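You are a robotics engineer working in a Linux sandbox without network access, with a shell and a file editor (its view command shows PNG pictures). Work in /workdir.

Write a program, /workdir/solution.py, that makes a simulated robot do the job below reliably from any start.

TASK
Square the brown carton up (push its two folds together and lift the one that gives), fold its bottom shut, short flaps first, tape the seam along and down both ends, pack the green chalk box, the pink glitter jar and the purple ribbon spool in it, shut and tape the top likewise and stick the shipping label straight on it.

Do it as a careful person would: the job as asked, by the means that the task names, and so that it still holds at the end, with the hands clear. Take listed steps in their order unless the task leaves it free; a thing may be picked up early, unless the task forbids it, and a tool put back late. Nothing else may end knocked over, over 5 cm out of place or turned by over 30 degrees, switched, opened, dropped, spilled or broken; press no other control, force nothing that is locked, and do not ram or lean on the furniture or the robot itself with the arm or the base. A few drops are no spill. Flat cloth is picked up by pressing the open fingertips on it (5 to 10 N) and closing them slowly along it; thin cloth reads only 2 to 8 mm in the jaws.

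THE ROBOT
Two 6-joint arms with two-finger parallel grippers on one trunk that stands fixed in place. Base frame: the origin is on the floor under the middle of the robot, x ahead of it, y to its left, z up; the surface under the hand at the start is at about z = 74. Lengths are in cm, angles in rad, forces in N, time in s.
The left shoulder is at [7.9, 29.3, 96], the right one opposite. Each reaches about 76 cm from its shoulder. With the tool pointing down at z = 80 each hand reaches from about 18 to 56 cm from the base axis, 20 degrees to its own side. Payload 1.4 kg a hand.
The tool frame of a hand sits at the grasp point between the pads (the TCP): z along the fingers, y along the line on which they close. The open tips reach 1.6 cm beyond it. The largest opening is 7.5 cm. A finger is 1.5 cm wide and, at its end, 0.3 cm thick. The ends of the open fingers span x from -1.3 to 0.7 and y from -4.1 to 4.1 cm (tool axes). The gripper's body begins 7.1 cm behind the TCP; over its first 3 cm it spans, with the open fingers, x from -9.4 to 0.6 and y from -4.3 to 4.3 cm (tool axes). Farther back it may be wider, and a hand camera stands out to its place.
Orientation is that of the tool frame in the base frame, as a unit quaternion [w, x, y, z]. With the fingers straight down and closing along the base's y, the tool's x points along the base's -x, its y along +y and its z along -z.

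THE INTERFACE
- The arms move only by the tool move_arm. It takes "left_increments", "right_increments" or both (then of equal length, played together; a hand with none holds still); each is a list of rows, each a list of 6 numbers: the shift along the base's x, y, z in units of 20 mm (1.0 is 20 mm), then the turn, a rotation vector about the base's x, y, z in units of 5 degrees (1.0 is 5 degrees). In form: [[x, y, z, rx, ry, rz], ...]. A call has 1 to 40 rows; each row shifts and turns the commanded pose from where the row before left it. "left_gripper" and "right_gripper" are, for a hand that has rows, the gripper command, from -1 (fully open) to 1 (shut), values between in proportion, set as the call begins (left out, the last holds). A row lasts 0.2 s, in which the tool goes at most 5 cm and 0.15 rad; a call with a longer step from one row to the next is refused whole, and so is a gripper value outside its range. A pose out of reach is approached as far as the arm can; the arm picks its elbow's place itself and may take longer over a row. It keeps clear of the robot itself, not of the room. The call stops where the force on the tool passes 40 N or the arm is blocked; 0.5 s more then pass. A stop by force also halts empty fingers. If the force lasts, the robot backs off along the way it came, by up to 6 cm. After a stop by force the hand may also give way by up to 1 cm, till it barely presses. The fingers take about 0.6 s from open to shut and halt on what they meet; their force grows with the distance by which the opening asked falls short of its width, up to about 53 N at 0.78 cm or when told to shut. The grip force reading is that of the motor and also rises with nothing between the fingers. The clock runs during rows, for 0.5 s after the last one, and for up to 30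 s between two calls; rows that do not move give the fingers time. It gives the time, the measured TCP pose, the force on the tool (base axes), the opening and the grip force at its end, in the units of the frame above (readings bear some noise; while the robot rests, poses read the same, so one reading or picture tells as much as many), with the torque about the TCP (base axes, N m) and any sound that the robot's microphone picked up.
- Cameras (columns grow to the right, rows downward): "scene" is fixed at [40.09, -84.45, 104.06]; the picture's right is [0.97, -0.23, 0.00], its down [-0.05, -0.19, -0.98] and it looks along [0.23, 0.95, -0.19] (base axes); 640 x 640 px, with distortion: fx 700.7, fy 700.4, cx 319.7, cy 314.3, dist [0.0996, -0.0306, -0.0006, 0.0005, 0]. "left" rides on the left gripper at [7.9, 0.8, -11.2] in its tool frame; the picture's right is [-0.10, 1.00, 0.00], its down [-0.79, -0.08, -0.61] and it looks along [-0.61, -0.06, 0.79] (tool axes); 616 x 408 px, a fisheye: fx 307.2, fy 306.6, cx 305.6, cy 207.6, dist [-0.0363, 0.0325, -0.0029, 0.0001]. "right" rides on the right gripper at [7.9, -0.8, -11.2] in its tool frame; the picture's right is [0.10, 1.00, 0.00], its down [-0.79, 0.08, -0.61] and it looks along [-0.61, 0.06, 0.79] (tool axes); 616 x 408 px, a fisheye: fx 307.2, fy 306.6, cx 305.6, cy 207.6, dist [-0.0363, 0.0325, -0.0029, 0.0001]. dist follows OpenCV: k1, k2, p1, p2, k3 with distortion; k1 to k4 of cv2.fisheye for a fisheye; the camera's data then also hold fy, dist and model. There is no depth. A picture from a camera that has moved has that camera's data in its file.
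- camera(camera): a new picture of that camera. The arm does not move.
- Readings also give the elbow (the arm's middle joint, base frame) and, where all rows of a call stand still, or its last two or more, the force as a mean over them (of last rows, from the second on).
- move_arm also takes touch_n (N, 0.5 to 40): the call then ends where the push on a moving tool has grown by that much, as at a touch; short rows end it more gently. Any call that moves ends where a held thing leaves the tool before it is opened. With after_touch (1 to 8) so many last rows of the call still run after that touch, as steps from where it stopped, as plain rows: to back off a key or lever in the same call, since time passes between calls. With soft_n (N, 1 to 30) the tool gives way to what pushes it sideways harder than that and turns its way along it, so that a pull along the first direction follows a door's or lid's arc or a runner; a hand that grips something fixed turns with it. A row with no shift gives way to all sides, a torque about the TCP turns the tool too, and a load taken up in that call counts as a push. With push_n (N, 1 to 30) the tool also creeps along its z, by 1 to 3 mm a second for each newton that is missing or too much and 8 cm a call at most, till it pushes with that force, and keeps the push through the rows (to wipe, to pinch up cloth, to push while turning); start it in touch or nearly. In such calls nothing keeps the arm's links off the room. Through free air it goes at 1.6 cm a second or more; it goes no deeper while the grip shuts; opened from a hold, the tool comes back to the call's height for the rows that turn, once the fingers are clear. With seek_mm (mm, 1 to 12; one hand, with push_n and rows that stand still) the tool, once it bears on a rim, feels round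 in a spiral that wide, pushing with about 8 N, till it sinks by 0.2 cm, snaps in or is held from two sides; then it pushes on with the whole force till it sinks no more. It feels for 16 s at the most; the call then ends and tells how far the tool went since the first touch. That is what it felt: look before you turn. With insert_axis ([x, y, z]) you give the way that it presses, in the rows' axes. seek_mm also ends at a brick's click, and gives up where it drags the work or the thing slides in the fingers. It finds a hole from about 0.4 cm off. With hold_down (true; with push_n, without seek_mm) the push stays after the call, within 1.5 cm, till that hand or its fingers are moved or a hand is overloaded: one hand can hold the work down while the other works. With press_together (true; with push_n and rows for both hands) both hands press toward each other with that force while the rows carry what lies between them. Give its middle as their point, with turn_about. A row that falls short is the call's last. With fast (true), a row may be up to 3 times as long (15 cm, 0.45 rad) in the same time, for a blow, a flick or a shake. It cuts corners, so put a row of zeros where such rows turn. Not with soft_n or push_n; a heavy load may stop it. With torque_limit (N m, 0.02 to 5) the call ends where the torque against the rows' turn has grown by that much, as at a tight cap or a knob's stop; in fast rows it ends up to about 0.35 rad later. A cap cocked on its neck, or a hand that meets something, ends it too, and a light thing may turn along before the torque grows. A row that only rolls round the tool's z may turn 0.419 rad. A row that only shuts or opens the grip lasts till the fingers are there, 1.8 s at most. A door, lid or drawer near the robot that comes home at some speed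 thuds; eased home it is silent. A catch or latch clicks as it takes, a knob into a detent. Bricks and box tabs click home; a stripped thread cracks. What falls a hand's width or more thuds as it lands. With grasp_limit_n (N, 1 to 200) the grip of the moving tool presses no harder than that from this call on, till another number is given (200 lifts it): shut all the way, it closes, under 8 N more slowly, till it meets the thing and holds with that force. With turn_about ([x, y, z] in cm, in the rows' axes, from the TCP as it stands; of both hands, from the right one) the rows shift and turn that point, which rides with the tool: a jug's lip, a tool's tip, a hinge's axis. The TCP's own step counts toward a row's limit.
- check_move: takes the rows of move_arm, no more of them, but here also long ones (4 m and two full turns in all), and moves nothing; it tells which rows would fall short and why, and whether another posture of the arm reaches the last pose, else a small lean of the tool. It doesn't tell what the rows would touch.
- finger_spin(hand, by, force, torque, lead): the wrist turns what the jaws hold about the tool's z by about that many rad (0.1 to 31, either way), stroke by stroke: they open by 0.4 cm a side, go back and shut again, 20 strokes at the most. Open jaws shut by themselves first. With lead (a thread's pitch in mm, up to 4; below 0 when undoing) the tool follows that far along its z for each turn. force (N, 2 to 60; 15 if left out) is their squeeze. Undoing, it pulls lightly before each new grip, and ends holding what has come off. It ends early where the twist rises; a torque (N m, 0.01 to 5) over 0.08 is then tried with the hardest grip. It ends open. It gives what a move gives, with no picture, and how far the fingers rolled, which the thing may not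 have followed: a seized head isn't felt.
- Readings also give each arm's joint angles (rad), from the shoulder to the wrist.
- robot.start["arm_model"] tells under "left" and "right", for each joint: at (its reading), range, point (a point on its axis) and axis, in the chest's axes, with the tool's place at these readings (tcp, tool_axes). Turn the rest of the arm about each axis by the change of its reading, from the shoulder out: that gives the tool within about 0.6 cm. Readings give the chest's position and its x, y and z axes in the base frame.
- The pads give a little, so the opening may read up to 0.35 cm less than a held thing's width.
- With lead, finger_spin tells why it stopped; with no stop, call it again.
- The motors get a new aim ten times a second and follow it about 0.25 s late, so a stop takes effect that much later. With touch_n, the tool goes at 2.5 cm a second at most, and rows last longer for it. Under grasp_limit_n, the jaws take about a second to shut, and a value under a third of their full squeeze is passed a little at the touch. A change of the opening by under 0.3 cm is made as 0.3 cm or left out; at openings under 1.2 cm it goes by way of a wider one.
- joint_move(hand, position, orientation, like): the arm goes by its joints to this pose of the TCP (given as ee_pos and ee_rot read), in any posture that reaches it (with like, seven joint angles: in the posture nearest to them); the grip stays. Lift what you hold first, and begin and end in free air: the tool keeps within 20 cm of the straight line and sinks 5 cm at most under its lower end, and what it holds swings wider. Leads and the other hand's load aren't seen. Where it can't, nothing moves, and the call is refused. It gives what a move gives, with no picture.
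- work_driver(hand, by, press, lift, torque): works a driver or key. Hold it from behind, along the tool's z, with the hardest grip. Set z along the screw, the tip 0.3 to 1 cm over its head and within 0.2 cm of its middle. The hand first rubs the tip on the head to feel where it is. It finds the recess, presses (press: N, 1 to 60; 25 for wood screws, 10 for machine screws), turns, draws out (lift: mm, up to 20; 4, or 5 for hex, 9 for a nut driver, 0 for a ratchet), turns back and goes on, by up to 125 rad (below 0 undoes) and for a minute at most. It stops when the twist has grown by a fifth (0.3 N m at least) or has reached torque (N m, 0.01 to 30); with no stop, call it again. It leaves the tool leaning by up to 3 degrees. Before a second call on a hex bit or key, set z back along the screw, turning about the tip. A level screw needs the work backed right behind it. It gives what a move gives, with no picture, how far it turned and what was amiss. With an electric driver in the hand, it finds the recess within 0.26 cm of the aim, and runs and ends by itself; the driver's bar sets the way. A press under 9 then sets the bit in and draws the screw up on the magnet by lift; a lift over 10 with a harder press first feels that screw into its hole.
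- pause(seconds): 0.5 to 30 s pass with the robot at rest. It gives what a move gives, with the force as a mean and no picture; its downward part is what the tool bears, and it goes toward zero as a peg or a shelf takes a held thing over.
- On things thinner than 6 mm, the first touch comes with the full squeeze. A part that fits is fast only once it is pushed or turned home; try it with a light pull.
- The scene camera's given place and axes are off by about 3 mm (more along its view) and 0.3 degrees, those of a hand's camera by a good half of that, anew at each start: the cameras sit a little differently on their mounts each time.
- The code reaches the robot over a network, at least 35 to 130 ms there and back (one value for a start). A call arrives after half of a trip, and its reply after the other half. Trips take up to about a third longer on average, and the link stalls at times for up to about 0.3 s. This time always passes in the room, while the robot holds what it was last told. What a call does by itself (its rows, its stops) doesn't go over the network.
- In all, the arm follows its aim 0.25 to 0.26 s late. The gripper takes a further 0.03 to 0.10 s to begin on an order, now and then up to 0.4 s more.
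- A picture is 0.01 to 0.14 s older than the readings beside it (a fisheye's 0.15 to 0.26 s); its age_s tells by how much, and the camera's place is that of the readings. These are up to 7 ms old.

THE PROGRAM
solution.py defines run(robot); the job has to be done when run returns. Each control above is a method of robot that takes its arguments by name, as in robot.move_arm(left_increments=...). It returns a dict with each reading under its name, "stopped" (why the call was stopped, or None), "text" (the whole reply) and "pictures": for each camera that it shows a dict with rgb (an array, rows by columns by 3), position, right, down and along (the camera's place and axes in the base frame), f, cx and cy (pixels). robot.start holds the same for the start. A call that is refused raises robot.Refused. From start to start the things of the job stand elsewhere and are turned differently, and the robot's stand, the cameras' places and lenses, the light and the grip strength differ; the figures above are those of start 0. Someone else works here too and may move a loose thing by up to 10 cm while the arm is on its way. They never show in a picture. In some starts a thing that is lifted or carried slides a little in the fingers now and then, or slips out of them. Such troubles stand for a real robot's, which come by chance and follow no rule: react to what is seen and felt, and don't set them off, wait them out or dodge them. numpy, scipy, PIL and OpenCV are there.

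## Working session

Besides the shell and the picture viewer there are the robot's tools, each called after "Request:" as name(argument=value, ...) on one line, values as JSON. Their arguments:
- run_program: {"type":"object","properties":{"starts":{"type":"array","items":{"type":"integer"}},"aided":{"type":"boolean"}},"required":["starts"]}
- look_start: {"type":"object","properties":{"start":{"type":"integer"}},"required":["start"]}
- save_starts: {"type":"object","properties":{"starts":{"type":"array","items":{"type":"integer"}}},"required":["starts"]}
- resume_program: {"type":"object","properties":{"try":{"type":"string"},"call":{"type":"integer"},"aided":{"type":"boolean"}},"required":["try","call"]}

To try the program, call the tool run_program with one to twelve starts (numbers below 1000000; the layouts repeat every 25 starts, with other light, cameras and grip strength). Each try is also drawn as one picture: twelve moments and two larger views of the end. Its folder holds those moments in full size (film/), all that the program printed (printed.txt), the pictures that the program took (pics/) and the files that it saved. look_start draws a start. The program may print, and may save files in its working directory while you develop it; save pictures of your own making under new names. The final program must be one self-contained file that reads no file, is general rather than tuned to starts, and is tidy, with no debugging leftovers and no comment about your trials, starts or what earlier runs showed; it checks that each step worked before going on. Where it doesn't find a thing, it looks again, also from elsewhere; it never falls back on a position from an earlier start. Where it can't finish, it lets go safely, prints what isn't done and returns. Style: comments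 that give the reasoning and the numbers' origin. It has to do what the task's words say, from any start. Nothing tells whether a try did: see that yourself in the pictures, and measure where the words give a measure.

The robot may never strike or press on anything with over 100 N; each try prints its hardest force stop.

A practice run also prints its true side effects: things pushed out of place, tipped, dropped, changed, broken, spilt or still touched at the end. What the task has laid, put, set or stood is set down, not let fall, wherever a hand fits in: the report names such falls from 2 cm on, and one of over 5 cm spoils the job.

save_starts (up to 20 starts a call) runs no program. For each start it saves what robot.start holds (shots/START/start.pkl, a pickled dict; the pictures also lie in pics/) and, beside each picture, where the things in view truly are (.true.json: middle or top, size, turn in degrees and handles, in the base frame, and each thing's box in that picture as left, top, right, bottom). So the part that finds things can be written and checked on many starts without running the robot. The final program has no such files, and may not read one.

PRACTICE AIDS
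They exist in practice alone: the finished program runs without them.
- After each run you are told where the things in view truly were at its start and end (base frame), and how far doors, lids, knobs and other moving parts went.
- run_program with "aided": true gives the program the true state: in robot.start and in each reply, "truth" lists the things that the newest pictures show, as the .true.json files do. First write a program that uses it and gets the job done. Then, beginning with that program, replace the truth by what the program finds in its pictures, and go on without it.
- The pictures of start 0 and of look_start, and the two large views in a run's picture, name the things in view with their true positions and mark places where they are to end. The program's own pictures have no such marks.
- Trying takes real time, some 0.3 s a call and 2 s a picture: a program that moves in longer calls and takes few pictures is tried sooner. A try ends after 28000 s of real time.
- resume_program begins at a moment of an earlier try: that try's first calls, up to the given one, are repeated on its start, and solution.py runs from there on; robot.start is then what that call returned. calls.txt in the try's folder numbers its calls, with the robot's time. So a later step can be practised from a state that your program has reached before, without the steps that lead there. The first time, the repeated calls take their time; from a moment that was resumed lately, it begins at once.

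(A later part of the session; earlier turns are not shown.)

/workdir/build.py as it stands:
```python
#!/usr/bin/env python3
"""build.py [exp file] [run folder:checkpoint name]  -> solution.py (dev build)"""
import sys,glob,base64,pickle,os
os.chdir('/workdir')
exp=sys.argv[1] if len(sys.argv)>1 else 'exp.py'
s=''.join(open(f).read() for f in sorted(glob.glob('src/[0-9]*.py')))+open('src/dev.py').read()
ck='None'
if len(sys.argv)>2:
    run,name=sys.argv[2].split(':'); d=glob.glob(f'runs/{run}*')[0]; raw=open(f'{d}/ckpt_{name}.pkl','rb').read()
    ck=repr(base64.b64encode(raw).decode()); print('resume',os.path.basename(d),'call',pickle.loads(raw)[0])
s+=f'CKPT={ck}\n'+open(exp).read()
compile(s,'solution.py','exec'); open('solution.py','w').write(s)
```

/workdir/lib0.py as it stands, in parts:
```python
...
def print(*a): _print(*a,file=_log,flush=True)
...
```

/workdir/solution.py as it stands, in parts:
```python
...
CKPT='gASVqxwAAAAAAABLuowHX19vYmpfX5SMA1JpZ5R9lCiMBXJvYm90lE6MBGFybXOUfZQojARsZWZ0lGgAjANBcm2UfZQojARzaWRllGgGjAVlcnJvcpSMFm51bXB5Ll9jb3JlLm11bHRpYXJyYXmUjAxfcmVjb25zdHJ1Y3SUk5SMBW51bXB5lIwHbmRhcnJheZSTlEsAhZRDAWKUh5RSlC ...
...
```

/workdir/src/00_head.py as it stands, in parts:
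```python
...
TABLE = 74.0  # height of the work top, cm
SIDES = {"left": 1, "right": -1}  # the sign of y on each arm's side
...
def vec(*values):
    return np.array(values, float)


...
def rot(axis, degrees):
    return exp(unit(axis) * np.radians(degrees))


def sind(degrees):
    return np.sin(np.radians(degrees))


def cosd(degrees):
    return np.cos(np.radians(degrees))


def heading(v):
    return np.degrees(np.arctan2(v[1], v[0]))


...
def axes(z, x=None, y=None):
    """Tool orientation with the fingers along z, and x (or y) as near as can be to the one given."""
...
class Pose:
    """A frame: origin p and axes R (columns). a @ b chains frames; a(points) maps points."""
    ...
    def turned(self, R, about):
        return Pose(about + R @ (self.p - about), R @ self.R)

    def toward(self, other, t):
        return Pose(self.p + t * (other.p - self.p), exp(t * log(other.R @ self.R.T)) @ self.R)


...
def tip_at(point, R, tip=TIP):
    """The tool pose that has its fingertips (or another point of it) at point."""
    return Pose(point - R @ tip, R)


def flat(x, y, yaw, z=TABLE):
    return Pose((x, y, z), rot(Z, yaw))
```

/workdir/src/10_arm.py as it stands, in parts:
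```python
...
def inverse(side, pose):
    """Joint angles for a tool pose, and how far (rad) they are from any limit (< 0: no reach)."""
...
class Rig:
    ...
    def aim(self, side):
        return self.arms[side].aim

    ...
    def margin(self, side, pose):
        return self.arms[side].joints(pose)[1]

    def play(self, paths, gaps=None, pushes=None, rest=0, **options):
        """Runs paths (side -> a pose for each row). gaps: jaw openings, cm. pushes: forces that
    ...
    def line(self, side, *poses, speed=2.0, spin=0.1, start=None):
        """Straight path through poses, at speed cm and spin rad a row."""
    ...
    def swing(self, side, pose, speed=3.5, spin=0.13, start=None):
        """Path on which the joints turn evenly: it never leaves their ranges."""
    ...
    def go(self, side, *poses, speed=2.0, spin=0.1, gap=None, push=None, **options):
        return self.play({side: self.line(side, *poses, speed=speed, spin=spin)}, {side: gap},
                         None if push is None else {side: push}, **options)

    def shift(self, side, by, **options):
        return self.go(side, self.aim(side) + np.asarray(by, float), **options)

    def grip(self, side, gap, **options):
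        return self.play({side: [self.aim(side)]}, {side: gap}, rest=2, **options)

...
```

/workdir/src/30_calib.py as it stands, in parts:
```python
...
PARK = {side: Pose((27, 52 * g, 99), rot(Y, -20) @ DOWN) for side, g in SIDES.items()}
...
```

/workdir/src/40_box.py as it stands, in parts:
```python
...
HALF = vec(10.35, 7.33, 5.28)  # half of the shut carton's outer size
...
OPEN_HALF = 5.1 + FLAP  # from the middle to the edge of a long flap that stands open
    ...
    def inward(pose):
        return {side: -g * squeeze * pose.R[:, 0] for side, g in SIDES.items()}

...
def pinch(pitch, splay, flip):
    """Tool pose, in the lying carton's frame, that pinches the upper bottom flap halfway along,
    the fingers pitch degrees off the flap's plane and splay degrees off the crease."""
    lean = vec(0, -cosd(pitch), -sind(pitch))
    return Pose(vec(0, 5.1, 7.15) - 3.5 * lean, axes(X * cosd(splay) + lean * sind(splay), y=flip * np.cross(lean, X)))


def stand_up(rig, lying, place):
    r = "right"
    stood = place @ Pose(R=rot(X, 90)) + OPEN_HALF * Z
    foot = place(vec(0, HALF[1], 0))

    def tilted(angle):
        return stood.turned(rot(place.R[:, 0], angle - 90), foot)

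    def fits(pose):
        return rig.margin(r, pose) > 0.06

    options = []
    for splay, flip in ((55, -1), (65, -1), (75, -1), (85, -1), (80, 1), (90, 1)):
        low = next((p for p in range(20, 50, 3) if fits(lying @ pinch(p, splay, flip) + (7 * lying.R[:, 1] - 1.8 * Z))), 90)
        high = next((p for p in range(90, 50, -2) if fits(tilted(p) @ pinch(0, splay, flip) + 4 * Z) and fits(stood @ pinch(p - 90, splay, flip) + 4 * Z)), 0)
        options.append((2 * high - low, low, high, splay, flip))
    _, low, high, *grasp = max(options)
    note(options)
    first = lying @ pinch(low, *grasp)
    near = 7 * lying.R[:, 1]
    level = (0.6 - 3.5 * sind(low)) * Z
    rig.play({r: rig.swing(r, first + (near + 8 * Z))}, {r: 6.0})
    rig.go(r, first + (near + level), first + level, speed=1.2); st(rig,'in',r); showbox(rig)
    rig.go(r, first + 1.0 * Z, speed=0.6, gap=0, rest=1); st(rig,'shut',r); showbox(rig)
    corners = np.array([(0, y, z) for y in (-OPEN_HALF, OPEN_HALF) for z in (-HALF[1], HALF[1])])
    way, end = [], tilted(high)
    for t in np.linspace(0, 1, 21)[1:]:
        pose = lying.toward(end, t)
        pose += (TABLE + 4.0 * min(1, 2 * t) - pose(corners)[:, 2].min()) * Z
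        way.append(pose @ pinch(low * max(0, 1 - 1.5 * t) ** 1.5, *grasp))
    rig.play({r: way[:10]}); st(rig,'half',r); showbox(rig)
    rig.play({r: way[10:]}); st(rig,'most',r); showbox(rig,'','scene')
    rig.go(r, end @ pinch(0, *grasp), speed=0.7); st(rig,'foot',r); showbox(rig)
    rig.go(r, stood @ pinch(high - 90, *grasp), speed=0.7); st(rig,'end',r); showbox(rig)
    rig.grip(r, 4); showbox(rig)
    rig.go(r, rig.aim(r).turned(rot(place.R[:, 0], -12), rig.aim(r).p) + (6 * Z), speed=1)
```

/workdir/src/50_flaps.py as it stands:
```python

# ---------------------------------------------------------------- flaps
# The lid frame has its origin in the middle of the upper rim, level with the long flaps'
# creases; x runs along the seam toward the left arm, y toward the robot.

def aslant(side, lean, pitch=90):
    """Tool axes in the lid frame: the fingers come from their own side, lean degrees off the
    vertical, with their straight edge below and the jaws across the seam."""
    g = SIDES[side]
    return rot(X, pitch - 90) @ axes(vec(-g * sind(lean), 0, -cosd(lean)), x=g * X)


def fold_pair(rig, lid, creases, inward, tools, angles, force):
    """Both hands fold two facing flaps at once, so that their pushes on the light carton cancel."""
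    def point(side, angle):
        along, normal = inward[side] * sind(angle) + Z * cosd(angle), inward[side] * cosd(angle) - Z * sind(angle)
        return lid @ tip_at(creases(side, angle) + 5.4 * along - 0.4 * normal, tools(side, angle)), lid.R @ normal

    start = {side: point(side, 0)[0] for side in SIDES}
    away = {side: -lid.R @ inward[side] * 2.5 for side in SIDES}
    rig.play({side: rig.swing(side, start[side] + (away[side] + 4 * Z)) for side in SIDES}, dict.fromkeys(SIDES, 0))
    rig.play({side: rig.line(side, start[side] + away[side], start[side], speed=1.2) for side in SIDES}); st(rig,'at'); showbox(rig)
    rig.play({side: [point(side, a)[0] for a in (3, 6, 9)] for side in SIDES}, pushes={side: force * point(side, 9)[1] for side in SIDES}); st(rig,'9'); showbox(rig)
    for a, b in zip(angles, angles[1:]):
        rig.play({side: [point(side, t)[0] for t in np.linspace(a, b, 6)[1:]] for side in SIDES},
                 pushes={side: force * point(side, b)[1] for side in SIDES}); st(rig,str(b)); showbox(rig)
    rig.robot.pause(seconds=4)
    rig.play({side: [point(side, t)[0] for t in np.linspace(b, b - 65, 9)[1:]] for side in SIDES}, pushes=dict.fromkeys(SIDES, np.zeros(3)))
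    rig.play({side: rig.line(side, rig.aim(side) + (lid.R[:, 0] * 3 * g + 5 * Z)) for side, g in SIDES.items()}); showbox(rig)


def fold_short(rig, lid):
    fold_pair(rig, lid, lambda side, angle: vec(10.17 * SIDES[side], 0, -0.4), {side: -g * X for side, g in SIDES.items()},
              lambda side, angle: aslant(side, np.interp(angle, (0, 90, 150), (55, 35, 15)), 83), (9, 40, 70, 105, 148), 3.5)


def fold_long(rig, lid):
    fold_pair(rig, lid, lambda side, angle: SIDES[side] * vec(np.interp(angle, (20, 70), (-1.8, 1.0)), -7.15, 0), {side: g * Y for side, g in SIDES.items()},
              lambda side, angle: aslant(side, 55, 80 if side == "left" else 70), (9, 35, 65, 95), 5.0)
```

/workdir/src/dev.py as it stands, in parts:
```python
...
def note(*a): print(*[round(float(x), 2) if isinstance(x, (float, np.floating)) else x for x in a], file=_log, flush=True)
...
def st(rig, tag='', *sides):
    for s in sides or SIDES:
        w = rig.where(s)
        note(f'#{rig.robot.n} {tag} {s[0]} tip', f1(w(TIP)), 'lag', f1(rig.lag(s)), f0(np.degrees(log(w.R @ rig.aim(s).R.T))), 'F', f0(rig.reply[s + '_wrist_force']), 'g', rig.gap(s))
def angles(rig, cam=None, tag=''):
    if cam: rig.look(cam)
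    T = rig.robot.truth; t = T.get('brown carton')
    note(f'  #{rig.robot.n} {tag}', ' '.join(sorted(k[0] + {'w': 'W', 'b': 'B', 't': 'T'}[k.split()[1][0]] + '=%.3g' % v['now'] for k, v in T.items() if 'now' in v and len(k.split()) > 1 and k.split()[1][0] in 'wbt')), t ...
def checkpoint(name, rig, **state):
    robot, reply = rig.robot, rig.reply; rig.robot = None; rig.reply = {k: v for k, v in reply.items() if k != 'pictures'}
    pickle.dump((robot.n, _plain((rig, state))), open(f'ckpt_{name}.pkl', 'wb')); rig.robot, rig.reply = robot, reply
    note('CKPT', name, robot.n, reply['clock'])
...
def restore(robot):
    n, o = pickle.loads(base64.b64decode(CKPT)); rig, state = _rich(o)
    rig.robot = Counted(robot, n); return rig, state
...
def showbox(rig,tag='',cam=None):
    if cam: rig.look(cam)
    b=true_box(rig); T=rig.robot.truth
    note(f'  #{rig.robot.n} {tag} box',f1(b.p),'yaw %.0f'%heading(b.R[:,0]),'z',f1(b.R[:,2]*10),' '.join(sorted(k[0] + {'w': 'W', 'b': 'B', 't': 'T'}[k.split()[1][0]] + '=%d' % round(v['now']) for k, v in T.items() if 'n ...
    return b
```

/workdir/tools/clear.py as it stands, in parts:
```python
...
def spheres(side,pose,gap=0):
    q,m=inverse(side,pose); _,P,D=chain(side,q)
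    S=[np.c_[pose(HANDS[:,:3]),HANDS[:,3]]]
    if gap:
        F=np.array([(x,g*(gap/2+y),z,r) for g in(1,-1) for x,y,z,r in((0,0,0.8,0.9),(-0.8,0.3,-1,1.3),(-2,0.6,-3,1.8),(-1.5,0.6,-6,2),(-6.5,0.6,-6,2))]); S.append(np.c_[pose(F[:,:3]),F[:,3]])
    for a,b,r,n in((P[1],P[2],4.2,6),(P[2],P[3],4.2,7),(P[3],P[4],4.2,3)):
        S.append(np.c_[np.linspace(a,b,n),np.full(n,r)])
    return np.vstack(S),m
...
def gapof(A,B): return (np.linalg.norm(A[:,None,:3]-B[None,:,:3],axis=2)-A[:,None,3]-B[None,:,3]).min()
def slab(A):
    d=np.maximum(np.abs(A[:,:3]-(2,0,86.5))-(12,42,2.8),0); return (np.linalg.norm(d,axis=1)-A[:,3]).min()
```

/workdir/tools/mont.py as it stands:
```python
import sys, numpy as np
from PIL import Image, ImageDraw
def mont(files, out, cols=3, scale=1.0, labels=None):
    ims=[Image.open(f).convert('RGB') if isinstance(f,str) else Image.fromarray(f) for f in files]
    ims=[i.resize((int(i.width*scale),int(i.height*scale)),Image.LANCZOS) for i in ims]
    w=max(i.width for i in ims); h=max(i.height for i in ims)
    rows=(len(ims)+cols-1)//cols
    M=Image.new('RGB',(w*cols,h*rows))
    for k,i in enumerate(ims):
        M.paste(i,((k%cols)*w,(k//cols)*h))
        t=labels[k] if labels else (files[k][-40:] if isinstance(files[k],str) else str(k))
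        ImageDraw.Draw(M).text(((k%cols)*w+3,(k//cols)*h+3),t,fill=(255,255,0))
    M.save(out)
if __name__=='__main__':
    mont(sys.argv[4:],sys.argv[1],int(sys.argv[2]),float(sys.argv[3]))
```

```bash
cd /workdir; for r in 016 017 025 030 033 034; do echo "== $r"; grep -v CKPT= runs/${r}_start8/solution.py | sed -n '/^def showbox/,$p' | tail -n +5 | cut -c1-260; done; cat runs/030_start8/log.txt runs/025_start8/log.txt
```

```text
== 016
== 017
== 025
== 030
    return b
def run(robot):
    rig,S=restore(robot)
    b=showbox(rig,'','scene')
    rig.shift('right',(0,-4,8))
    start=flat(*b.p[:2],heading(b.R[:,0]),b.p[2]); end=flat(44,-9,90)
    stand_up(rig,start,end)
    rig.shift('right',(-3,-10,3))
    showbox(rig,'stood','scene')
    checkpoint('stood',rig)
== 033
    return b
def run(robot):
    rig,S=restore(robot)
    b=showbox(rig,'','scene')
    lid=flat(*b.p[:2],heading(b.R[:,0]),91.2)
    def point(side,angle):
        g=SIDES[side]; along,normal=-g*X*sind(angle)+Z*cosd(angle),-g*X*cosd(angle)-Z*sind(angle)
        return lid@tip_at(vec(10.17*g,0,-0.4)+5.4*along-0.4*normal,aslant(side,np.interp(angle,(0,90,150),(55,35,15)),85)),lid.R@normal
    def to(a,b,F):
        rig.play({s:[point(s,t)[0] for t in np.linspace(a,b,8)[1:]] for s in SIDES},pushes={s:F*point(s,b)[1] for s in SIDES})
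    rig.play({s:rig.line(s,point(s,65)[0]+3*Z,point(s,65)[0],speed=1) for s in SIDES})
    for top,wait in ((125,0),(125,4),(125,12),(145,0),(145,4),(165,4)):
        to(65,100,2); to(100,top,3); showbox(rig,'down'); st(rig)
        if wait: rig.robot.pause(seconds=wait); showbox(rig,'held')
        to(top,100,1); to(100,65,0); showbox(rig,'up')
    rig.robot.pause(seconds=10); showbox(rig,'later');rig.robot.pause(seconds=30); showbox(rig,'later')
    checkpoint('short',rig)
== 034
    return b
def run(robot):
    rig,S=restore(robot)
    rig.play({s:rig.line(s,rig.aim(s).turned(rot(Y,-10),rig.aim(s).p)+(0,3*g,8)) for s,g in SIDES.items()})
    b=showbox(rig,'short','scene'); L=flat(*b.p[:2],heading(b.R[:,0]),91.2)
    fold_long(rig,L)
    showbox(rig,'long','scene')
    checkpoint('long',rig)
  #81  box 43.4 -4.4 81.4 yaw 78 z 9.8 -2.0 0.0 bB=0 bT=-1 fB=1 fT=0 lB=0 lT=6 rB=0 rT=0 rW=88
[(156, 20, 88, 55, -1), (148, 20, 84, 65, -1), (140, 20, 80, 75, -1), (132, 20, 76, 85, -1), (78, 90, 84, 80, 1), (70, 90, 80, 90, 1)]
#84 in r tip 36.5 -2.0 88.5 lag -0.0 -0.1 -0.2 (0 0 0) F (-2 -1 2) g 6.03
  #84  box 43.3 -4.2 81.4 yaw 77 z 9.8 -2.2 0.0 bB=0 bT=-1 fB=1 fT=0 lB=0 lT=6 rB=0 rT=0 rW=88
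#85 shut r tip 36.8 -2.0 90.8 lag 0.2 -0.0 0.6 (0 -1 0) F (0 -1 -1) g 0.27
  #85  box 42.7 -4.0 82.5 yaw 76 z 9.6 -2.3 -1.2 bB=-10 bT=-1 fB=1 fT=2 lB=0 lT=6 rB=0 rT=0 rW=87
#86 half r tip 43.1 -5.4 101.0 lag -0.3 -0.2 -1.0 (-1 1 0) F (-3 -2 -3) g 0.26
  #86  box 43.0 -6.6 90.6 yaw 83 z 6.9 -1.4 -7.1 bB=-2 bT=-1 fB=1 lB=0 lT=6 rB=0 rT=0 rW=86
#87 most r tip 50.6 -8.0 97.8 lag 0.1 -0.0 -0.1 (0 0 1) F (-9 -2 -4) g 0.26
  #88  box 44.0 -8.8 89.7 yaw 89 z 1.0 -0.5 -9.9 bB=-2 bT=-1 fB=1 lB=0 rB=0 rT=0 rW=86
#89 foot r tip 51.0 -7.9 94.2 lag 0.5 0.1 0.3 (1 -1 0) F (7 2 2) g 0.26
  #89  box 44.0 -8.7 86.6 yaw 90 z 0.3 -0.3 -10.0 bB=2 bT=-1 fB=1 lB=0 lT=6 rB=0 rT=0 rW=88
#90 end r tip 51.2 -7.9 94.0 lag 0.2 0.1 0.6 (1 -1 0) F (-5 -1 -2) g 0.26
  #90  box 44.1 -8.7 86.5 yaw 90 z 0.1 -0.3 -10.0 bB=3 bT=-1 fB=1 lB=0 lT=6 rB=0 rT=0 rW=89
  #91  box 44.2 -8.8 86.1 yaw 91 z 0.0 -0.0 -10.0 bB=0 bT=-1 fB=1 lB=0 lT=6 rB=0 rT=0 rW=88
  #94 stood box 44.2 -8.8 86.1 yaw 91 z -0.0 -0.0 -10.0 bB=0 fB=1 lB=0 lT=6 rB=0 rT=0 rW=88
CKPT stood 94 160.3
#67 open r tip 44.6 -15.9 88.3 lag -0.1 0.0 -0.4 (0 0 0) F (-1 -2 -2) g 3.54
  #67  bB=0 bT=0 bW=85.7 fB=0.1 fT=0 lB=0 lT=0 lW=94.3 rB=0 rT=-0 rW=94.3 ([44.1, -5.9, 75.0], -95.0, 3)
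#68 arc90 r tip 44.9 -16.1 87.1 lag 0.3 -0.2 -0.4 (-1 -1 0) F (0 -1 10) g 3.58
  #68  bB=0 bT=0 bW=82.5 fB=0.1 fT=0.5 lB=0 lT=0 lW=97.5 rB=0 rT=-0 rW=97.5 ([44.1, -5.9, 74.3], -94.0, 1)
#70 arc102 r tip 44.7 -12.8 86.4 lag -0.1 0.2 -0.8 (0 0 1) F (-4 2 8) g 3.6
  #70  bB=0 bW=68.1 fB=0.1 fT=0.5 lB=0 lT=0 lW=112 rB=0 rT=-0 rW=112 ([44.1, -5.9, 74.4], -94.0, 1)
  #71  bB=0 bT=0 bW=69.2 fB=0.1 lB=0 lT=0 lW=111 rB=0 rT=-0 rW=111 ([44.1, -5.9, 74.2], -94.0, 0)
#73 arc125 r tip 44.6 -9.3 83.5 lag -0.6 -1.4 -1.5 (-3 2 -1) F (-2 -4 8) g 3.54
  #73  bB=0 bT=-2 bW=45 fB=1.5 fT=0.5 lB=0 lT=5.2 lW=135 rB=0 rT=-0 rW=135 ([43.4, -7.6, 74.3], -97.0, 1)
#74 arc150 r tip 44.4 -6.1 83.1 lag -1.0 -2.3 2.6 (1 5 -1) F (-9 -17 23) g 3.55
  #74  bB=0 bT=-13 bW=45 fB=1.4 fT=0.5 lB=0 lT=19.4 lW=135 rB=0 rT=-0 rW=135 ([42.5, -4.3, 74.2], -104.0, 0)
#76 arc110 r tip 45.1 -11.2 86.6 lag 0.1 -0.1 -0.1 (0 0 0) F (0 1 -1) g 3.54
  #76  bB=0 bT=-1.3 bW=71.3 fT=0.5 lB=0 lT=6.4 lW=109 rB=0 rT=-0 rW=109 ([42.6, -3.7, 74.2], -102.0, 0)
#77 arc85 r tip 44.7 -17.0 87.4 lag 0.1 0.1 -0.1 (0 0 0) F (-5 0 1) g 3.54
  #77  bB=0 bT=-1.3 bW=91.7 fT=0.5 lB=0 lT=6.4 lW=88.3 rB=0 rT=-0 rW=88.3 ([42.6, -3.8, 74.2], -102.0, 0)
  #80  bB=0 bT=-1.3 bW=91.7 lB=0 lT=6.4 lW=88.3 rB=0 rT=-0 rW=88.3 ([42.6, -3.8, 74.2], -102.0, 0)
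CKPT tube 80 129.2
```

```bash
cd /workdir; cat > tools/exp_of.sh <<'E'
#!/bin/bash
# prints the experiment part of a run
sed -n '/^CKPT=/,$p' /workdir/runs/$1*/solution.py | tail -n +2 | cut -c1-280
E
chmod +x tools/exp_of.sh; for r in 016 017 025; do echo "== $r"; tools/exp_of.sh $r; done; cat runs/016_start8/log.txt runs/017_start8/log.txt | cut -c1-170
```

```text
== 016
def run(robot):
    rig,S=restore(robot); C=S['carton']; u=C.R[:,0]; v=C.R[:,1]
    R=rot(Y,-15)@DOWN; a=C((0,3,0))
    rig.play({'right':rig.swing('right',tip_at(a+Z*8,R))},{'right':7.5})
    rig.go('right',tip_at(a+Z*0.6,R),speed=1); st(rig,'on','right')
    rig.play({'right':[rig.aim('right')]*3},None,{'right':-4*Z}); st(rig,'press','right'); angles(rig,'scene')
    rig.shift('right',(-4,10,0),speed=1); st(rig,'dragged','right')
    rig.shift('right',(0,0,8),push=(0,0,0)); angles(rig,'scene')
    rig.play({'right':rig.swing('right',tip_at(vec(40,-25,92),rot(Y,-10)@DOWN))},rest=2)
    angles(rig,'scene'); T=true_flat(rig); note(T.p,heading(T.R[:,0]))
    C=flat(*(T.p[:2]+(0.77,-0.45)),heading(T.R[:,0])-0.84)
    checkpoint('moved',rig,carton=C)
    u=C.R[:,0]; v=C.R[:,1]
    t=45
    R={'left':rot(Z,10)@axes(-u*cosd(t)-Z*sind(t),x=v),'right':rot(Z,-10)@axes(u*cosd(t)-Z*sind(t),x=v)}
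    def P(s,x,z): return tip_at(C((x,0,z)),R[s])
    rig.play({'left':rig.swing('left',P('left',19,6)),'right':rig.swing('right',P('right',-19,6))},{'left':0,'right':0.6})
    def both(xl,zl,xr,zr,F=0,speed=0.5,rest=0,g=None):
        rig.play({'left':rig.line('left',P('left',xl,zl),speed=speed),'right':rig.line('right',P('right',xr,zr),speed=speed)},{'right':g},{'left':-u*F-0.1*F*Z,'right':u*F-0.1*F*Z},rest=rest)
    for g in (0.7,1.0):
        both(19.5,2,-19.5,2,speed=1,g=g,rest=3); both(19,-0.6,-19,-0.4,speed=0.4); st(rig,'table')
        z0={s:rig.where(s)(TIP)[2]-TABLE for s in SIDES}; zl,zr=z0['left']-0.5,z0['right']-0.5
        both(15,zl,-15,zr,speed=0.3); st(rig,'touch'); rig.look('right'); rig.look('left')
        x={s:C.inv()(rig.where(s)(TIP))[0] for s in SIDES}; note(x)
        if x['left']-x['right']<32.5: continue
        both(x['left'],zl,x['right'],zr,F=8,speed=0.3); st(rig,'F8');  angles(rig,'scene')
        for F in (16,24,30):
            rig.play({s:[rig.aim(s)]*5 for s in SIDES},None,{'left':-u*F-0.1*F*Z,'right':u*F-0.1*F*Z}); st(rig,'F%d'%F); angles(rig)
            if np.linalg.norm(rig.lag('left')-rig.lag('right'))>7: return
        both(x['left'],zl,x['right']+0.2,zr+2.5,F=30,speed=0.4); st(rig,'lift'); angles(rig); rig.look('right'); rig.look('left')
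        if rig.robot.truth['left wall']['now']>5: return
        both(x['left'],zl,x['right'],zr,F=30,speed=0.4)
        rig.play({s:[rig.aim(s)]*5 for s in SIDES},None,{'left':-u*0,'right':u*0}); angles(rig)
== 017
def run(robot):
    rig,S=restore(robot); C=S['carton']; u=C.R[:,0]; v=C.R[:,1]
    t=45
    R={'left':rot(Z,10)@axes(-u*cosd(t)-Z*sind(t),x=v),'right':rot(Z,-10)@axes(u*cosd(t)-Z*sind(t),x=v)}
    def P(s,x,z): return tip_at(C((x,0,z)),R[s])
    rig.play({'left':rig.swing('left',P('left',19,6)),'right':rig.swing('right',P('right',-19,6))},{'left':0,'right':0.7})
    def both(xl,zl,xr,zr,F=0,speed=0.5,rest=0,g=None):
        rig.play({'left':rig.line('left',P('left',xl,zl),speed=speed),'right':rig.line('right',P('right',xr,zr),speed=speed)},{'right':g},{'left':-u*F-0.1*F*Z,'right':u*F-0.1*F*Z},rest=rest)
    both(19.5,2,-19.5,2,speed=1,rest=1); both(19,-0.6,-19,-0.4,speed=0.4)
    z0={s:rig.where(s)(TIP)[2]-TABLE for s in SIDES}; zl,zr=z0['left']-0.5,z0['right']-0.5
    both(15,zl,-15,zr,speed=0.3); st(rig,'touch')
    x={s:C.inv()(rig.where(s)(TIP))[0] for s in SIDES}
    rig.look('scene')
    for F in (4,8,12,16,20,25,30):
        both(x['left'],zl,x['right'],zr,F=F,speed=0.3,rest=2)
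        both(x['left'],zl,x['right']+0.2,zr+2.5,F=F,speed=0.4); st(rig,'lift%d'%F,'right'); angles(rig)
        if rig.robot.truth['left wall']['now']>4: break
    def arc(th): return P('right',x['right']+14*(1-cosd(th)),z0['right']+14*sind(th)-0.5-min(1,th/60))
    def to(a,b,F):
        d=unit(u*(20+14*cosd(b))-Z*14*sind(b))
        rig.play({'left':[rig.aim('left')],'right':[arc(k) for k in np.linspace(a,b,int(abs(b-a)/4)+2)[1:]]},None,{'left':-u*F*d@u*u*1-Z*1 if 0 else -u*F*(d@u)-Z,'right':d*F}); st(rig,'arc%d'%b); angles(rig)
    to(10,20,8); to(20,40,4); to(40,60,3); to(60,90,2); rig.look('scene'); rig.look('left'); rig.look('right')
    checkpoint('sq',rig,carton=C,x=x,z0=z0)
    a=90
    for top in (90,110,130):
        if top>90: to(a,top,2)
        to(top,top-20,0); to(top-20,top-45,0); a=top-45
        rig.robot.pause(seconds=3); angles(rig,'scene')
== 025
def run(robot):
    rig,S=restore(robot); C=S['carton']; u=C.R[:,0]; v=C.R[:,1]; x=S['x']; z0=S['z0']
    t=45
    R={'left':rot(Z,10)@axes(-u*cosd(t)-Z*sind(t),x=v),'right':rot(Z,-10)@axes(u*cosd(t)-Z*sind(t),x=v)}
    def P(s,x,z): return tip_at(C((x,0,z)),R[s])
    def arc(th): return P('right',x['right']+14*(1-cosd(th))+1.0,0.7+14*sind(th)-1.2)
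    def to(a,b,F):
        rig.play({'right':[arc(k) for k in np.linspace(a,b,int(abs(b-a)/3)+2)[1:]]},None,{'right':F}); st(rig,'arc%d'%b,'right'); angles(rig)
    rig.look('scene')
    rig.go('right',arc(90)+Z*1.2,gap=3.5,speed=0.5,rest=1); st(rig,'open','right'); angles(rig)
    to(90,90,1*u-8*Z); shot(rig,'right')
    to(90,102,1*u-10*Z)
    rig.go('left',rig.aim('left')+(4*u+0.5*Z),push=(0,0,0)); angles(rig)
    rig.go('left',rig.aim('left')+(12*u+12*Z))
    to(102,125,-7*Z); to(125,150,-4*Z); shot(rig,'right')
    to(150,110,0*Z); to(110,85,0*Z); rig.shift('right',-3*u+3*Z); 
    rig.robot.pause(seconds=5); angles(rig,'scene')
    checkpoint('tube',rig)
#40 on r tip 44.6 -22.4 75.3 lag -0.2 0.0 0.7 (0 0 0) F (-1 -1 6) g 7.49
#41 press r tip 44.7 -22.3 75.4 lag -0.1 0.1 0.8 (0 0 0) F (-2 -1 11) g 7.49
  #42  bB=0 bT=0 bW=178 fB=0.1 fT=-0 lB=0 lT=0 lW=2 rB=0 rW=2 None
#43 dragged r tip 42.2 -13.0 75.5 lag 1.4 -0.6 0.9 (-1 -3 -1) F (-3 -7 10) g 7.47
  #45  bB=0 bT=0 bW=178 fB=0.1 fT=-0 lB=0 lT=0 lW=2 rB=0 rW=2 None
  #47  bB=0 bT=0 bW=178 fB=0.1 fT=-0 lB=0 lT=0 lW=2 rB=0 rW=2 None
[ 44.05 -13.12  74.  ] 87.14
CKPT moved 47 78.2
#50 table l tip 46.1 5.4 73.8 lag 0.0 0.0 0.4 (0 0 0) F (-6 4 5) g 0.0
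#50 table r tip 43.6 -32.7 74.3 lag -0.0 -0.1 0.7 (0 0 0) F (-1 -2 6) g 0.61
#51 touch l tip 46.5 3.7 73.8 lag 0.7 2.3 0.5 (1 1 2) F (-8 9 6) g 0.0
#51 touch r tip 44.4 -30.6 74.3 lag 0.5 -2.0 0.5 (-1 -1 -2) F (0 -10 5) g 0.52
{'left': np.float64(17.33789657369811), 'right': np.float64(-17.010937377011032)}
#54 F8 l tip 46.3 3.8 73.7 lag 0.4 0.1 0.4 (0 -1 0) F (2 7 -1) g 0.0
#54 F8 r tip 44.3 -30.6 74.3 lag 0.6 -0.1 0.5 (0 -1 0) F (-2 -6 4) g 0.55
  #55  bB=0 bT=0 bW=178 fB=0.1 fT=-0 lB=0 lT=0 lW=2 rB=0 rW=2 ([44.5, -6.0, 74.2], -93.0, 0)
#56 F16 l tip 46.4 4.1 73.7 lag 0.4 0.4 0.4 (0 -1 0) F (4 18 2) g 0.0
#56 F16 r tip 44.4 -30.9 74.4 lag 0.7 -0.4 0.6 (0 -1 0) F (2 -19 5) g 0.49
  #56  bB=0 bT=0 bW=178 fB=0.1 fT=-0 lB=0 lT=0 lW=2 rB=0 rW=2 ([44.5, -6.1, 74.2], -93.0, 0)
#57 F24 l tip 46.4 4.3 73.7 lag 0.4 0.5 0.4 (0 -1 0) F (2 28 3) g 0.0
#57 F24 r tip 44.4 -31.1 74.4 lag 0.7 -0.5 0.6 (0 -1 -1) F (-2 -23 7) g 0.47
  #57  bB=0 bT=0 bW=178 fB=0.1 fT=0 lB=0 lT=0 lW=2 rB=0 rW=2 ([44.5, -6.1, 74.2], -93.0, 0)
#58 F30 l tip 46.4 4.4 73.7 lag 0.5 0.7 0.4 (0 -1 0) F (2 35 2) g 0.0
#58 F30 r tip 44.3 -31.1 74.3 lag 0.6 -0.5 0.5 (0 -1 0) F (-1 -32 7) g 0.44
  #58  bB=0 bT=0 bW=178 fB=0.1 fT=0 lB=0 lT=0 lW=2 rB=0 rW=2 ([44.5, -6.1, 74.2], -93.0, 0)
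#59 lift l tip 46.5 4.4 73.7 lag 0.5 0.6 0.4 (0 -1 0) F (0 33 3) g 0.0
#59 lift r tip 44.0 -31.0 75.7 lag 0.3 -0.7 -0.6 (-1 -1 0) F (-2 -32 1) g 0.42
  #59  bB=0 bT=0 bW=173 fB=0.1 fT=0 lB=0 lT=0 lW=7.4 rB=0 rW=7.4 ([44.4, -6.1, 74.2], -94.0, 0)
  STOP 51 stopped in row 11 (left hand): the force on the tool passed its limit at 40 N (the readings are from after the stop); the commanded pose is 
#51 touch l tip 46.3 3.8 74.3 lag 0.0 0.0 0.0 (0 0 0) F (2 -1 -1) g 0.0
#51 touch r tip 44.2 -30.9 74.4 lag 0.0 0.0 0.0 (0 0 0) F (-1 1 0) g 0.72
#54 lift4 r tip 43.7 -30.6 76.1 lag -0.1 0.0 -0.2 (0 0 0) F (1 -7 -2) g 0.68
  #54  bB=0 bT=0 bW=178 fB=0.1 fT=0 lB=0 lT=0 lW=2 rB=0 rW=2 None
#56 lift8 r tip 43.6 -30.7 75.9 lag -0.1 -0.0 -0.5 (0 -1 0) F (2 -10 -4) g 0.65
  #56  bB=0 bT=0 bW=178 fB=0.1 fT=0 lB=0 lT=0 lW=2.1 rB=0 rW=2.1 None
#58 lift12 r tip 43.6 -30.7 76.0 lag -0.2 -0.0 -0.3 (0 0 1) F (1 -14 -1) g 0.62
  #58  bB=0 bT=0 bW=172 fB=0.1 fT=0 lB=0 lT=0 lW=8.3 rB=0 rW=8.3 None
#59 arc20 l tip 45.9 3.8 73.8 lag -0.0 -0.1 0.5 (-1 0 0) F (-3 9 5) g 0.0
#59 arc20 r tip 43.6 -30.5 77.7 lag -0.2 -0.4 -0.6 (-1 0 0) F (2 -11 -1) g 0.65
  #59  bB=0 bT=0 bW=171 fB=0.1 fT=0 lB=0 lT=0 lW=8.9 rB=0 rW=8.9 None
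#60 arc40 l tip 45.9 3.8 73.9 lag -0.0 -0.0 0.6 (-1 0 0) F (0 5 6) g 0.0
#60 arc40 r tip 44.1 -29.7 81.2 lag 0.1 -2.1 -0.9 (-4 -1 0) F (4 -12 0) g 0.65
  #60  bB=0 bT=0 bW=171 fB=0.1 fT=0 lB=0 lT=0 lW=8.9 rB=0 rW=8.9 None
#61 arc60 l tip 46.0 4.0 73.9 lag 0.0 0.1 0.5 (-1 0 0) F (-2 3 6) g 0.0
#61 arc60 r tip 44.9 -25.3 84.8 lag 0.7 -1.4 -0.2 (-3 -2 -1) F (3 -7 3) g 0.69
  #61  bB=0 bT=0 bW=128 fB=0.1 fT=0 lB=0 lT=0 lW=51.5 rB=0 rW=51.5 None
#62 arc90 l tip 46.0 4.0 73.9 lag 0.0 0.1 0.5 (-1 0 0) F (0 2 6) g 0.0
#62 arc90 r tip 45.3 -16.6 87.9 lag 0.7 0.3 1.1 (1 -2 0) F (5 -2 4) g 0.73
  #62  bB=0 bT=0 bW=88.2 fB=0.1 fT=0 lB=0 lT=0 lW=91.8 rB=0 rW=91.8 None
CKPT sq 65 109.3
#66 arc70 l tip 46.0 3.9 73.9 lag 0.1 0.1 0.6 (-1 0 0) F (1 2 4) g 0.0
#66 arc70 r tip 44.9 -21.8 86.8 lag 0.6 -0.1 0.8 (1 -2 0) F (-2 0 2) g 0.72
  #66  bB=0 bT=0 bW=111 fB=0.3 fT=0 lB=0 lT=0 lW=69.1 rB=0 rT=-0 rW=69.1 ([44.5, -5.9, 74.3], -92.0, 1)
#67 arc45 l tip 46.0 4.0 73.9 lag 0.1 0.1 0.5 (-1 0 0) F (-3 2 6) g 0.0
#67 arc45 r tip 44.4 -26.8 83.3 lag 0.4 -0.1 0.3 (1 -1 0) F (-1 0 1) g 0.72
  #67  bB=0 bT=0 bW=137 fB=0.3 fT=0 lB=0 lT=0 lW=43 rB=0 rT=-0 rW=43 ([44.5, -5.8, 74.2], -93.0, 0)
  #69  bB=0 bW=137 fB=0.3 fT=0 lB=0 lT=0 lW=42.9 rB=0 rT=-0 rW=42.9 ([44.5, -5.9, 74.2], -93.0, 0)
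#70 arc110 l tip 46.1 4.2 73.9 lag 0.1 0.3 0.5 (-1 0 0) F (-3 4 7) g 0.0
#70 arc110 r tip 45.1 -11.4 87.0 lag 0.2 0.7 1.0 (2 -1 1) F (0 0 5) g 0.73
  #70  bB=0 bW=66.2 fB=0.3 fT=0 lB=0 lT=0 lW=114 rB=0 rT=-0 rW=114 ([44.5, -6.0, 74.4], -93.0, 1)
#71 arc90 l tip 46.0 4.0 73.9 lag 0.1 0.1 0.6 (-1 0 0) F (1 1 6) g 0.0
#71 arc90 r tip 44.9 -16.5 87.8 lag 0.3 0.4 1.0 (2 -1 0) F (-3 0 2) g 0.73
  #71  bB=0 bW=88.3 fB=0.3 fT=0 lB=0 lT=0 lW=91.7 rB=0 rT=-0 rW=91.7 ([44.5, -6.0, 74.3], -93.0, 1)
#72 arc65 l tip 46.0 4.0 73.9 lag 0.1 0.1 0.6 (-1 0 0) F (0 0 7) g 0.0
#72 arc65 r tip 44.6 -22.7 86.4 lag 0.3 0.1 0.9 (2 -1 0) F (-3 1 3) g 0.72
  #72  bB=0 bW=116 fB=0.3 fT=0 lB=0 lT=0 lW=64.1 rB=0 rT=-0 rW=64.1 ([44.5, -6.0, 74.2], -93.0, 0)
  #74  bB=0 bT=0 bW=116 fB=0.3 fT=0 lB=0 lT=0 lW=64 rB=0 rT=-0 rW=64 ([44.5, -6.0, 74.2], -93.0, 0)
#75 arc130 l tip 46.1 4.2 73.9 lag 0.2 0.3 0.6 (-1 0 0) F (0 5 2) g 0.0
#75 arc130 r tip 45.5 -9.6 84.9 lag 0.3 -1.7 1.4 (1 0 -2) F (-4 -13 12) g 0.73
  #75  bB=0 bW=45 fB=0.3 fT=0 lB=0 lT=0 lW=135 rB=0 rT=-0 rW=135 ([44.3, -8.0, 75.0], -93.0, 5)
#76 arc110 l tip 46.0 3.9 73.9 lag 0.0 0.1 0.6 (-1 0 0) F (2 1 5) g 0.0
#76 arc110 r tip 45.1 -11.8 86.3 lag 0.2 0.3 0.3 (1 0 0) F (0 1 -1) g 0.72
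  #76  bB=0 bT=0 bW=60.9 fB=0.3 lB=0 lT=0 lW=119 rB=0 rT=-0 rW=119 ([44.2, -7.8, 74.2], -93.0, 0)
#77 arc85 l tip 46.0 3.9 73.9 lag 0.0 0.1 0.6 (-1 0 0) F (0 1 5) g 0.0
#77 arc85 r tip 44.8 -17.5 87.9 lag 0.3 0.6 1.1 (3 -1 1) F (-5 1 1) g 0.72
  #77  bB=0 bT=0 bW=85.5 fB=0.3 lB=0 lT=0 lW=94.5 rB=0 rT=-0 rW=94.5 ([44.2, -7.8, 74.2], -93.0, 0)
  #79  bB=0 bT=0 bW=85.6 fB=0.3 lB=0 lT=0 lW=94.4 rB=0 rT=-0 rW=94.4 ([44.2, -7.8, 74.2], -93.0, 0)
```

```bash
cd /workdir; cat > /tmp/s3.py <<'E'
exec(open('/workdir/tools/dev.py').read()); exec(open('/workdir/tools/clear.py').read())
for lying in (flat(43.4,-4.4,78,81.4),flat(46,-10,90,81.4),flat(47,-13,105,81.4)):
  for h in (130,):
    place=flat(47,-13,h); stood=place@Pose(R=rot(X,90))+OPEN_HALF*Z; foot=place(vec(0,HALF[1],0))
    tilted=lambda a: stood.turned(rot(place.R[:,0],a-90),foot)
    for side in SIDES:
        opts=[]
        for splay in range(45,140,10):
            for flip in (1,-1):
                fits=lambda p: inverse(side,p)[1]>0.12 and slab(spheres(side,p,6)[0][:26])>0
                low=next((p for p in range(20,50,3) if fits(lying@pinch(p,splay,flip)+(7*lying.R[:,1]-1.8*Z))),90)
                high=next((p for p in range(90,50,-2) if fits(tilted(p)@pinch(0,splay,flip)+4*Z) and fits(stood@pinch(p-90,splay,flip)+4*Z)),0)
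                opts.append((2*high-low,low,high,splay,flip))
        print(lying.p,h,side,sorted(opts)[::-1][:5])
E
python3 /tmp/s3.py
```

```text
[43.4 -4.4 81.4] 130 left [(157, 23, 90, 135, 1), (-20, 20, 0, 125, 1), (-20, 20, 0, 115, 1), (-20, 20, 0, 115, -1), (-20, 20, 0, 105, 1)]
[43.4 -4.4 81.4] 130 right [(140, 20, 80, 105, -1), (136, 20, 78, 95, -1), (132, 20, 76, 85, -1), (124, 20, 72, 75, -1), (78, 90, 84, 135, -1)]
[ 46.  -10.   81.4] 130 left [(160, 20, 90, 135, 1), (-20, 20, 0, 135, -1), (-20, 20, 0, 125, 1), (-20, 20, 0, 125, -1), (-20, 20, 0, 115, 1)]
[ 46.  -10.   81.4] 130 right [(148, 20, 84, 125, -1), (144, 20, 82, 115, -1), (140, 20, 80, 105, -1), (136, 20, 78, 95, -1), (132, 20, 76, 85, -1)]
[ 47.  -13.   81.4] 130 left [(160, 20, 90, 135, 1), (-20, 20, 0, 125, 1), (-20, 20, 0, 115, 1), (-20, 20, 0, 105, 1), (-90, 90, 0, 135, -1)]
[ 47.  -13.   81.4] 130 right [(148, 20, 84, 135, -1), (148, 20, 84, 125, -1), (144, 20, 82, 115, -1), (140, 20, 80, 105, -1), (127, 29, 78, 95, -1)]
```

```bash
cd /workdir; python3 - <<'E'
import re
s=open('src/40_box.py').read()
s=s[:s.index('def stand_up')]+'''def stand_up(rig, lying, place):
    stood = place @ Pose(R=rot(X, 90)) + OPEN_HALF * Z
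    foot = place(vec(0, HALF[1], 0))

    def tilted(angle):
        return stood.turned(rot(place.R[:, 0], angle - 90), foot)

    options = []
    for side, splay, flip in (("left", 130, 1), ("left", 135, 1), ("right", 55, -1), ("right", 85, -1), ("right", 105, -1), ("right", 115, -1)):
        def fits(pose):
            return rig.margin(side, pose) > 0.06

        low = next((p for p in range(20, 50, 3) if fits(lying @ pinch(p, splay, flip) + (7 * lying.R[:, 1] - 1.8 * Z))), 90)
        high = next((p for p in range(90, 50, -2) if fits(tilted(p) @ pinch(0, splay, flip) + 4 * Z) and fits(stood @ pinch(p - 90, splay, flip) + 4 * Z)), 0)
        options.append((2 * high - low, low, high, side, splay, flip))
    _, low, high, r, *grasp = max(options)
    note(options)
    other = "left" if r == "right" else "right"
    first = lying @ pinch(low, *grasp)
    near = 7 * lying.R[:, 1]
    level = (0.6 - 3.5 * sind(low)) * Z
    rig.play({other: rig.swing(other, PARK[other])})
    rig.play({r: rig.swing(r, first + (near + 8 * Z))}, {r: 6.0})
    rig.go(r, first + (near + level), first + level, speed=1.2); st(rig,'in',r); showbox(rig)
    rig.go(r, first + 1.0 * Z, speed=0.6, gap=0, rest=1); st(rig,'shut',r); showbox(rig)
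    corners = np.array([(0, y, z) for y in (-OPEN_HALF, OPEN_HALF) for z in (-HALF[1], HALF[1])])
    way, end = [], tilted(high)
    for t in np.linspace(0, 1, 21)[1:]:
        pose = lying.toward(end, t)
        pose += (TABLE + 4.0 * min(1, 2 * t) - pose(corners)[:, 2].min()) * Z
        way.append(pose @ pinch(low * max(0, 1 - 1.5 * t) ** 1.5, *grasp))
    rig.play({r: way}); st(rig,'most',r); showbox(rig,'','scene')
    rig.go(r, end @ pinch(0, *grasp), speed=0.7); st(rig,'foot',r); showbox(rig)
    rig.go(r, stood @ pinch(high - 90, *grasp), speed=0.7); st(rig,'end',r); showbox(rig)
    rig.grip(r, 4); showbox(rig)
    rig.shift(r, 6 * Z - 4 * rig.aim(r).R[:, 2], speed=1)
'''
open('src/40_box.py','w').write(s)
open('src/50_flaps.py','w').write('''

# ---------------------------------------------------------------- flaps
# The lid frame has its origin in the middle of the upper rim, level with the long flaps'
# creases; x runs along the seam toward the left arm, y toward the robot.

def aslant(bearing, lean):
    """Tool axes with the fingers down, the hand leaning by lean degrees toward bearing, and the
    fingers' straight edge below."""
    out = rot(Z, bearing) @ X
    return axes(-out * sind(lean) - Z * cosd(lean), x=out)


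def fold_pair(rig, lid, creases, inward, tools, angles, force):
    """Both hands fold two facing flaps at once, so that their pushes on the light carton cancel."""
    def point(side, angle):
        along, normal = inward[side] * sind(angle) + Z * cosd(angle), inward[side] * cosd(angle) - Z * sind(angle)
        return lid @ tip_at(creases(side, angle) + 5.4 * along - 0.4 * normal, tools(side, angle)), lid.R @ normal

    start = {side: point(side, 0)[0] for side in SIDES}
    away = {side: -lid.R @ inward[side] * 2.5 for side in SIDES}
    rig.play({side: rig.swing(side, start[side] + (away[side] + 4 * Z)) for side in SIDES}, dict.fromkeys(SIDES, 0))
    rig.play({side: rig.line(side, start[side] + away[side], start[side], speed=1.2) for side in SIDES}); st(rig,'at'); showbox(rig)
    rig.play({side: [point(side, a)[0] for a in (3, 6, 9)] for side in SIDES}, pushes={side: force * point(side, 9)[1] for side in SIDES}); showbox(rig)
    for a, b in zip(angles, angles[1:]):
        rig.play({side: [point(side, t)[0] for t in np.linspace(a, b, 6)[1:]] for side in SIDES},
                 pushes={side: force * point(side, b)[1] for side in SIDES}); st(rig,str(b)); showbox(rig)
    rig.robot.pause(seconds=4)
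    rig.play({side: [point(side, t)[0] for t in np.linspace(b, b - 65, 9)[1:]] for side in SIDES}, pushes=dict.fromkeys(SIDES, np.zeros(3)))
    rig.play({side: rig.line(side, rig.aim(side) + (-5 * rig.aim(side).R[:, 2] + 3 * Z)) for side in SIDES}); showbox(rig)


def fold_short(rig, lid):
    def tool(side, angle):
        if side == "left":
            return aslant(0, np.interp(angle, (0, 90, 150), (55, 35, 20)))
        return aslant(np.interp(angle, (0, 90), (125, 120)), np.interp(angle, (0, 90, 150), (48, 28, 20)))

    fold_pair(rig, lid, lambda side, angle: vec(10.17 * SIDES[side], 0, -0.4), {side: -g * X for side, g in SIDES.items()},
              tool, (9, 40, 70, 105, 148), 3.5)


def fold_long(rig, lid):
    def crease(side, angle):
        if side == "left":
            return vec(np.interp(angle, (20, 70), (-1.5, 2.5)), -7.15, 0)
        return vec(np.interp(angle, (20, 70), (0, -2.5)), 7.15, 0)

    fold_pair(rig, lid, crease, {side: g * Y for side, g in SIDES.items()},
              lambda side, angle: aslant(-25 if side == "left" else 120, 55), (9, 35, 65, 95), 5.0)
''')
E
cat > /tmp/s4.py <<'E'
exec(open('/workdir/tools/dev.py').read()); exec(open('/workdir/tools/clear.py').read())
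def fold_pair(rig, lid, creases, inward, tools, angles, force):
    for a in (0,)+angles:
        S={}
        for side in SIDES:
            along, normal = inward[side] * sind(a) + Z * cosd(a), inward[side] * cosd(a) - Z * sind(a)
            S[side]=spheres(side,lid @ tip_at(creases(side, a) + 5.4 * along - 0.4 * normal, tools(side, a)))
        print(a,'%.2f %.2f gap %.1f'%(S['left'][1],S['right'][1],gapof(S['left'][0],S['right'][0])),end=' | ')
    print()
for z in (91.2,84.4):
    fold_short(None,flat(47,-13,130,z)); fold_long(None,flat(47,-13,130,z))
E
python3 /tmp/s4.py
```

```text
0 1.10 0.38 gap 18.1 | 9 1.19 0.40 gap 15.8 | 40 1.13 0.48 gap 8.3 | 70 0.78 0.53 gap 2.8 | 105 0.51 0.57 gap 0.0 | 148 0.34 0.54 gap 1.9 | 
0 0.26 0.66 gap 12.0 | 9 0.29 0.67 gap 10.4 | 35 0.50 0.68 gap 7.0 | 65 0.84 0.68 gap 5.8 | 95 1.00 0.69 gap 5.3 | 
0 0.94 0.64 gap 18.1 | 9 1.02 0.66 gap 15.8 | 40 1.29 0.73 gap 8.3 | 70 1.03 0.78 gap 2.8 | 105 0.72 0.80 gap 0.0 | 148 0.52 0.77 gap 1.9 | 
0 0.49 0.66 gap 12.0 | 9 0.52 0.67 gap 10.4 | 35 0.73 0.68 gap 7.0 | 65 0.99 0.68 gap 5.8 | 95 1.00 0.69 gap 5.3 | 
```

```bash
cd /workdir; sed -i 's/(55, 35, 20)))/(55, 47, 25)))/; s/(48, 28, 20)))/(48, 30, 20)))/' src/50_flaps.py; python3 /tmp/s4.py | head -1; cat > exp.py <<'E'
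def run(robot):
    rig,S=restore(robot)
    b=showbox(rig,'','scene')
    rig.shift('right',(0,-4,8))
    stand_up(rig,flat(*b.p[:2],heading(b.R[:,0]),b.p[2]),flat(47,-13,130))
    b=showbox(rig,'stood','scene')
    checkpoint('stood',rig)
    fold_short(rig,flat(*b.p[:2],heading(b.R[:,0]),91.2))
    b=showbox(rig,'short','scene')
    checkpoint('short',rig)
    fold_long(rig,flat(*b.p[:2],heading(b.R[:,0]),91.2))
    b=showbox(rig,'long','scene')
    checkpoint('long',rig)
E
./build.py exp.py 025:tube
```

```text
0 1.10 0.38 gap 18.1 | 9 1.16 0.41 gap 16.0 | 40 1.32 0.49 gap 9.3 | 70 1.19 0.56 gap 4.6 | 105 0.97 0.59 gap 1.8 | 148 0.57 0.54 gap 2.6 | 
resume 025_start8 call 80
```

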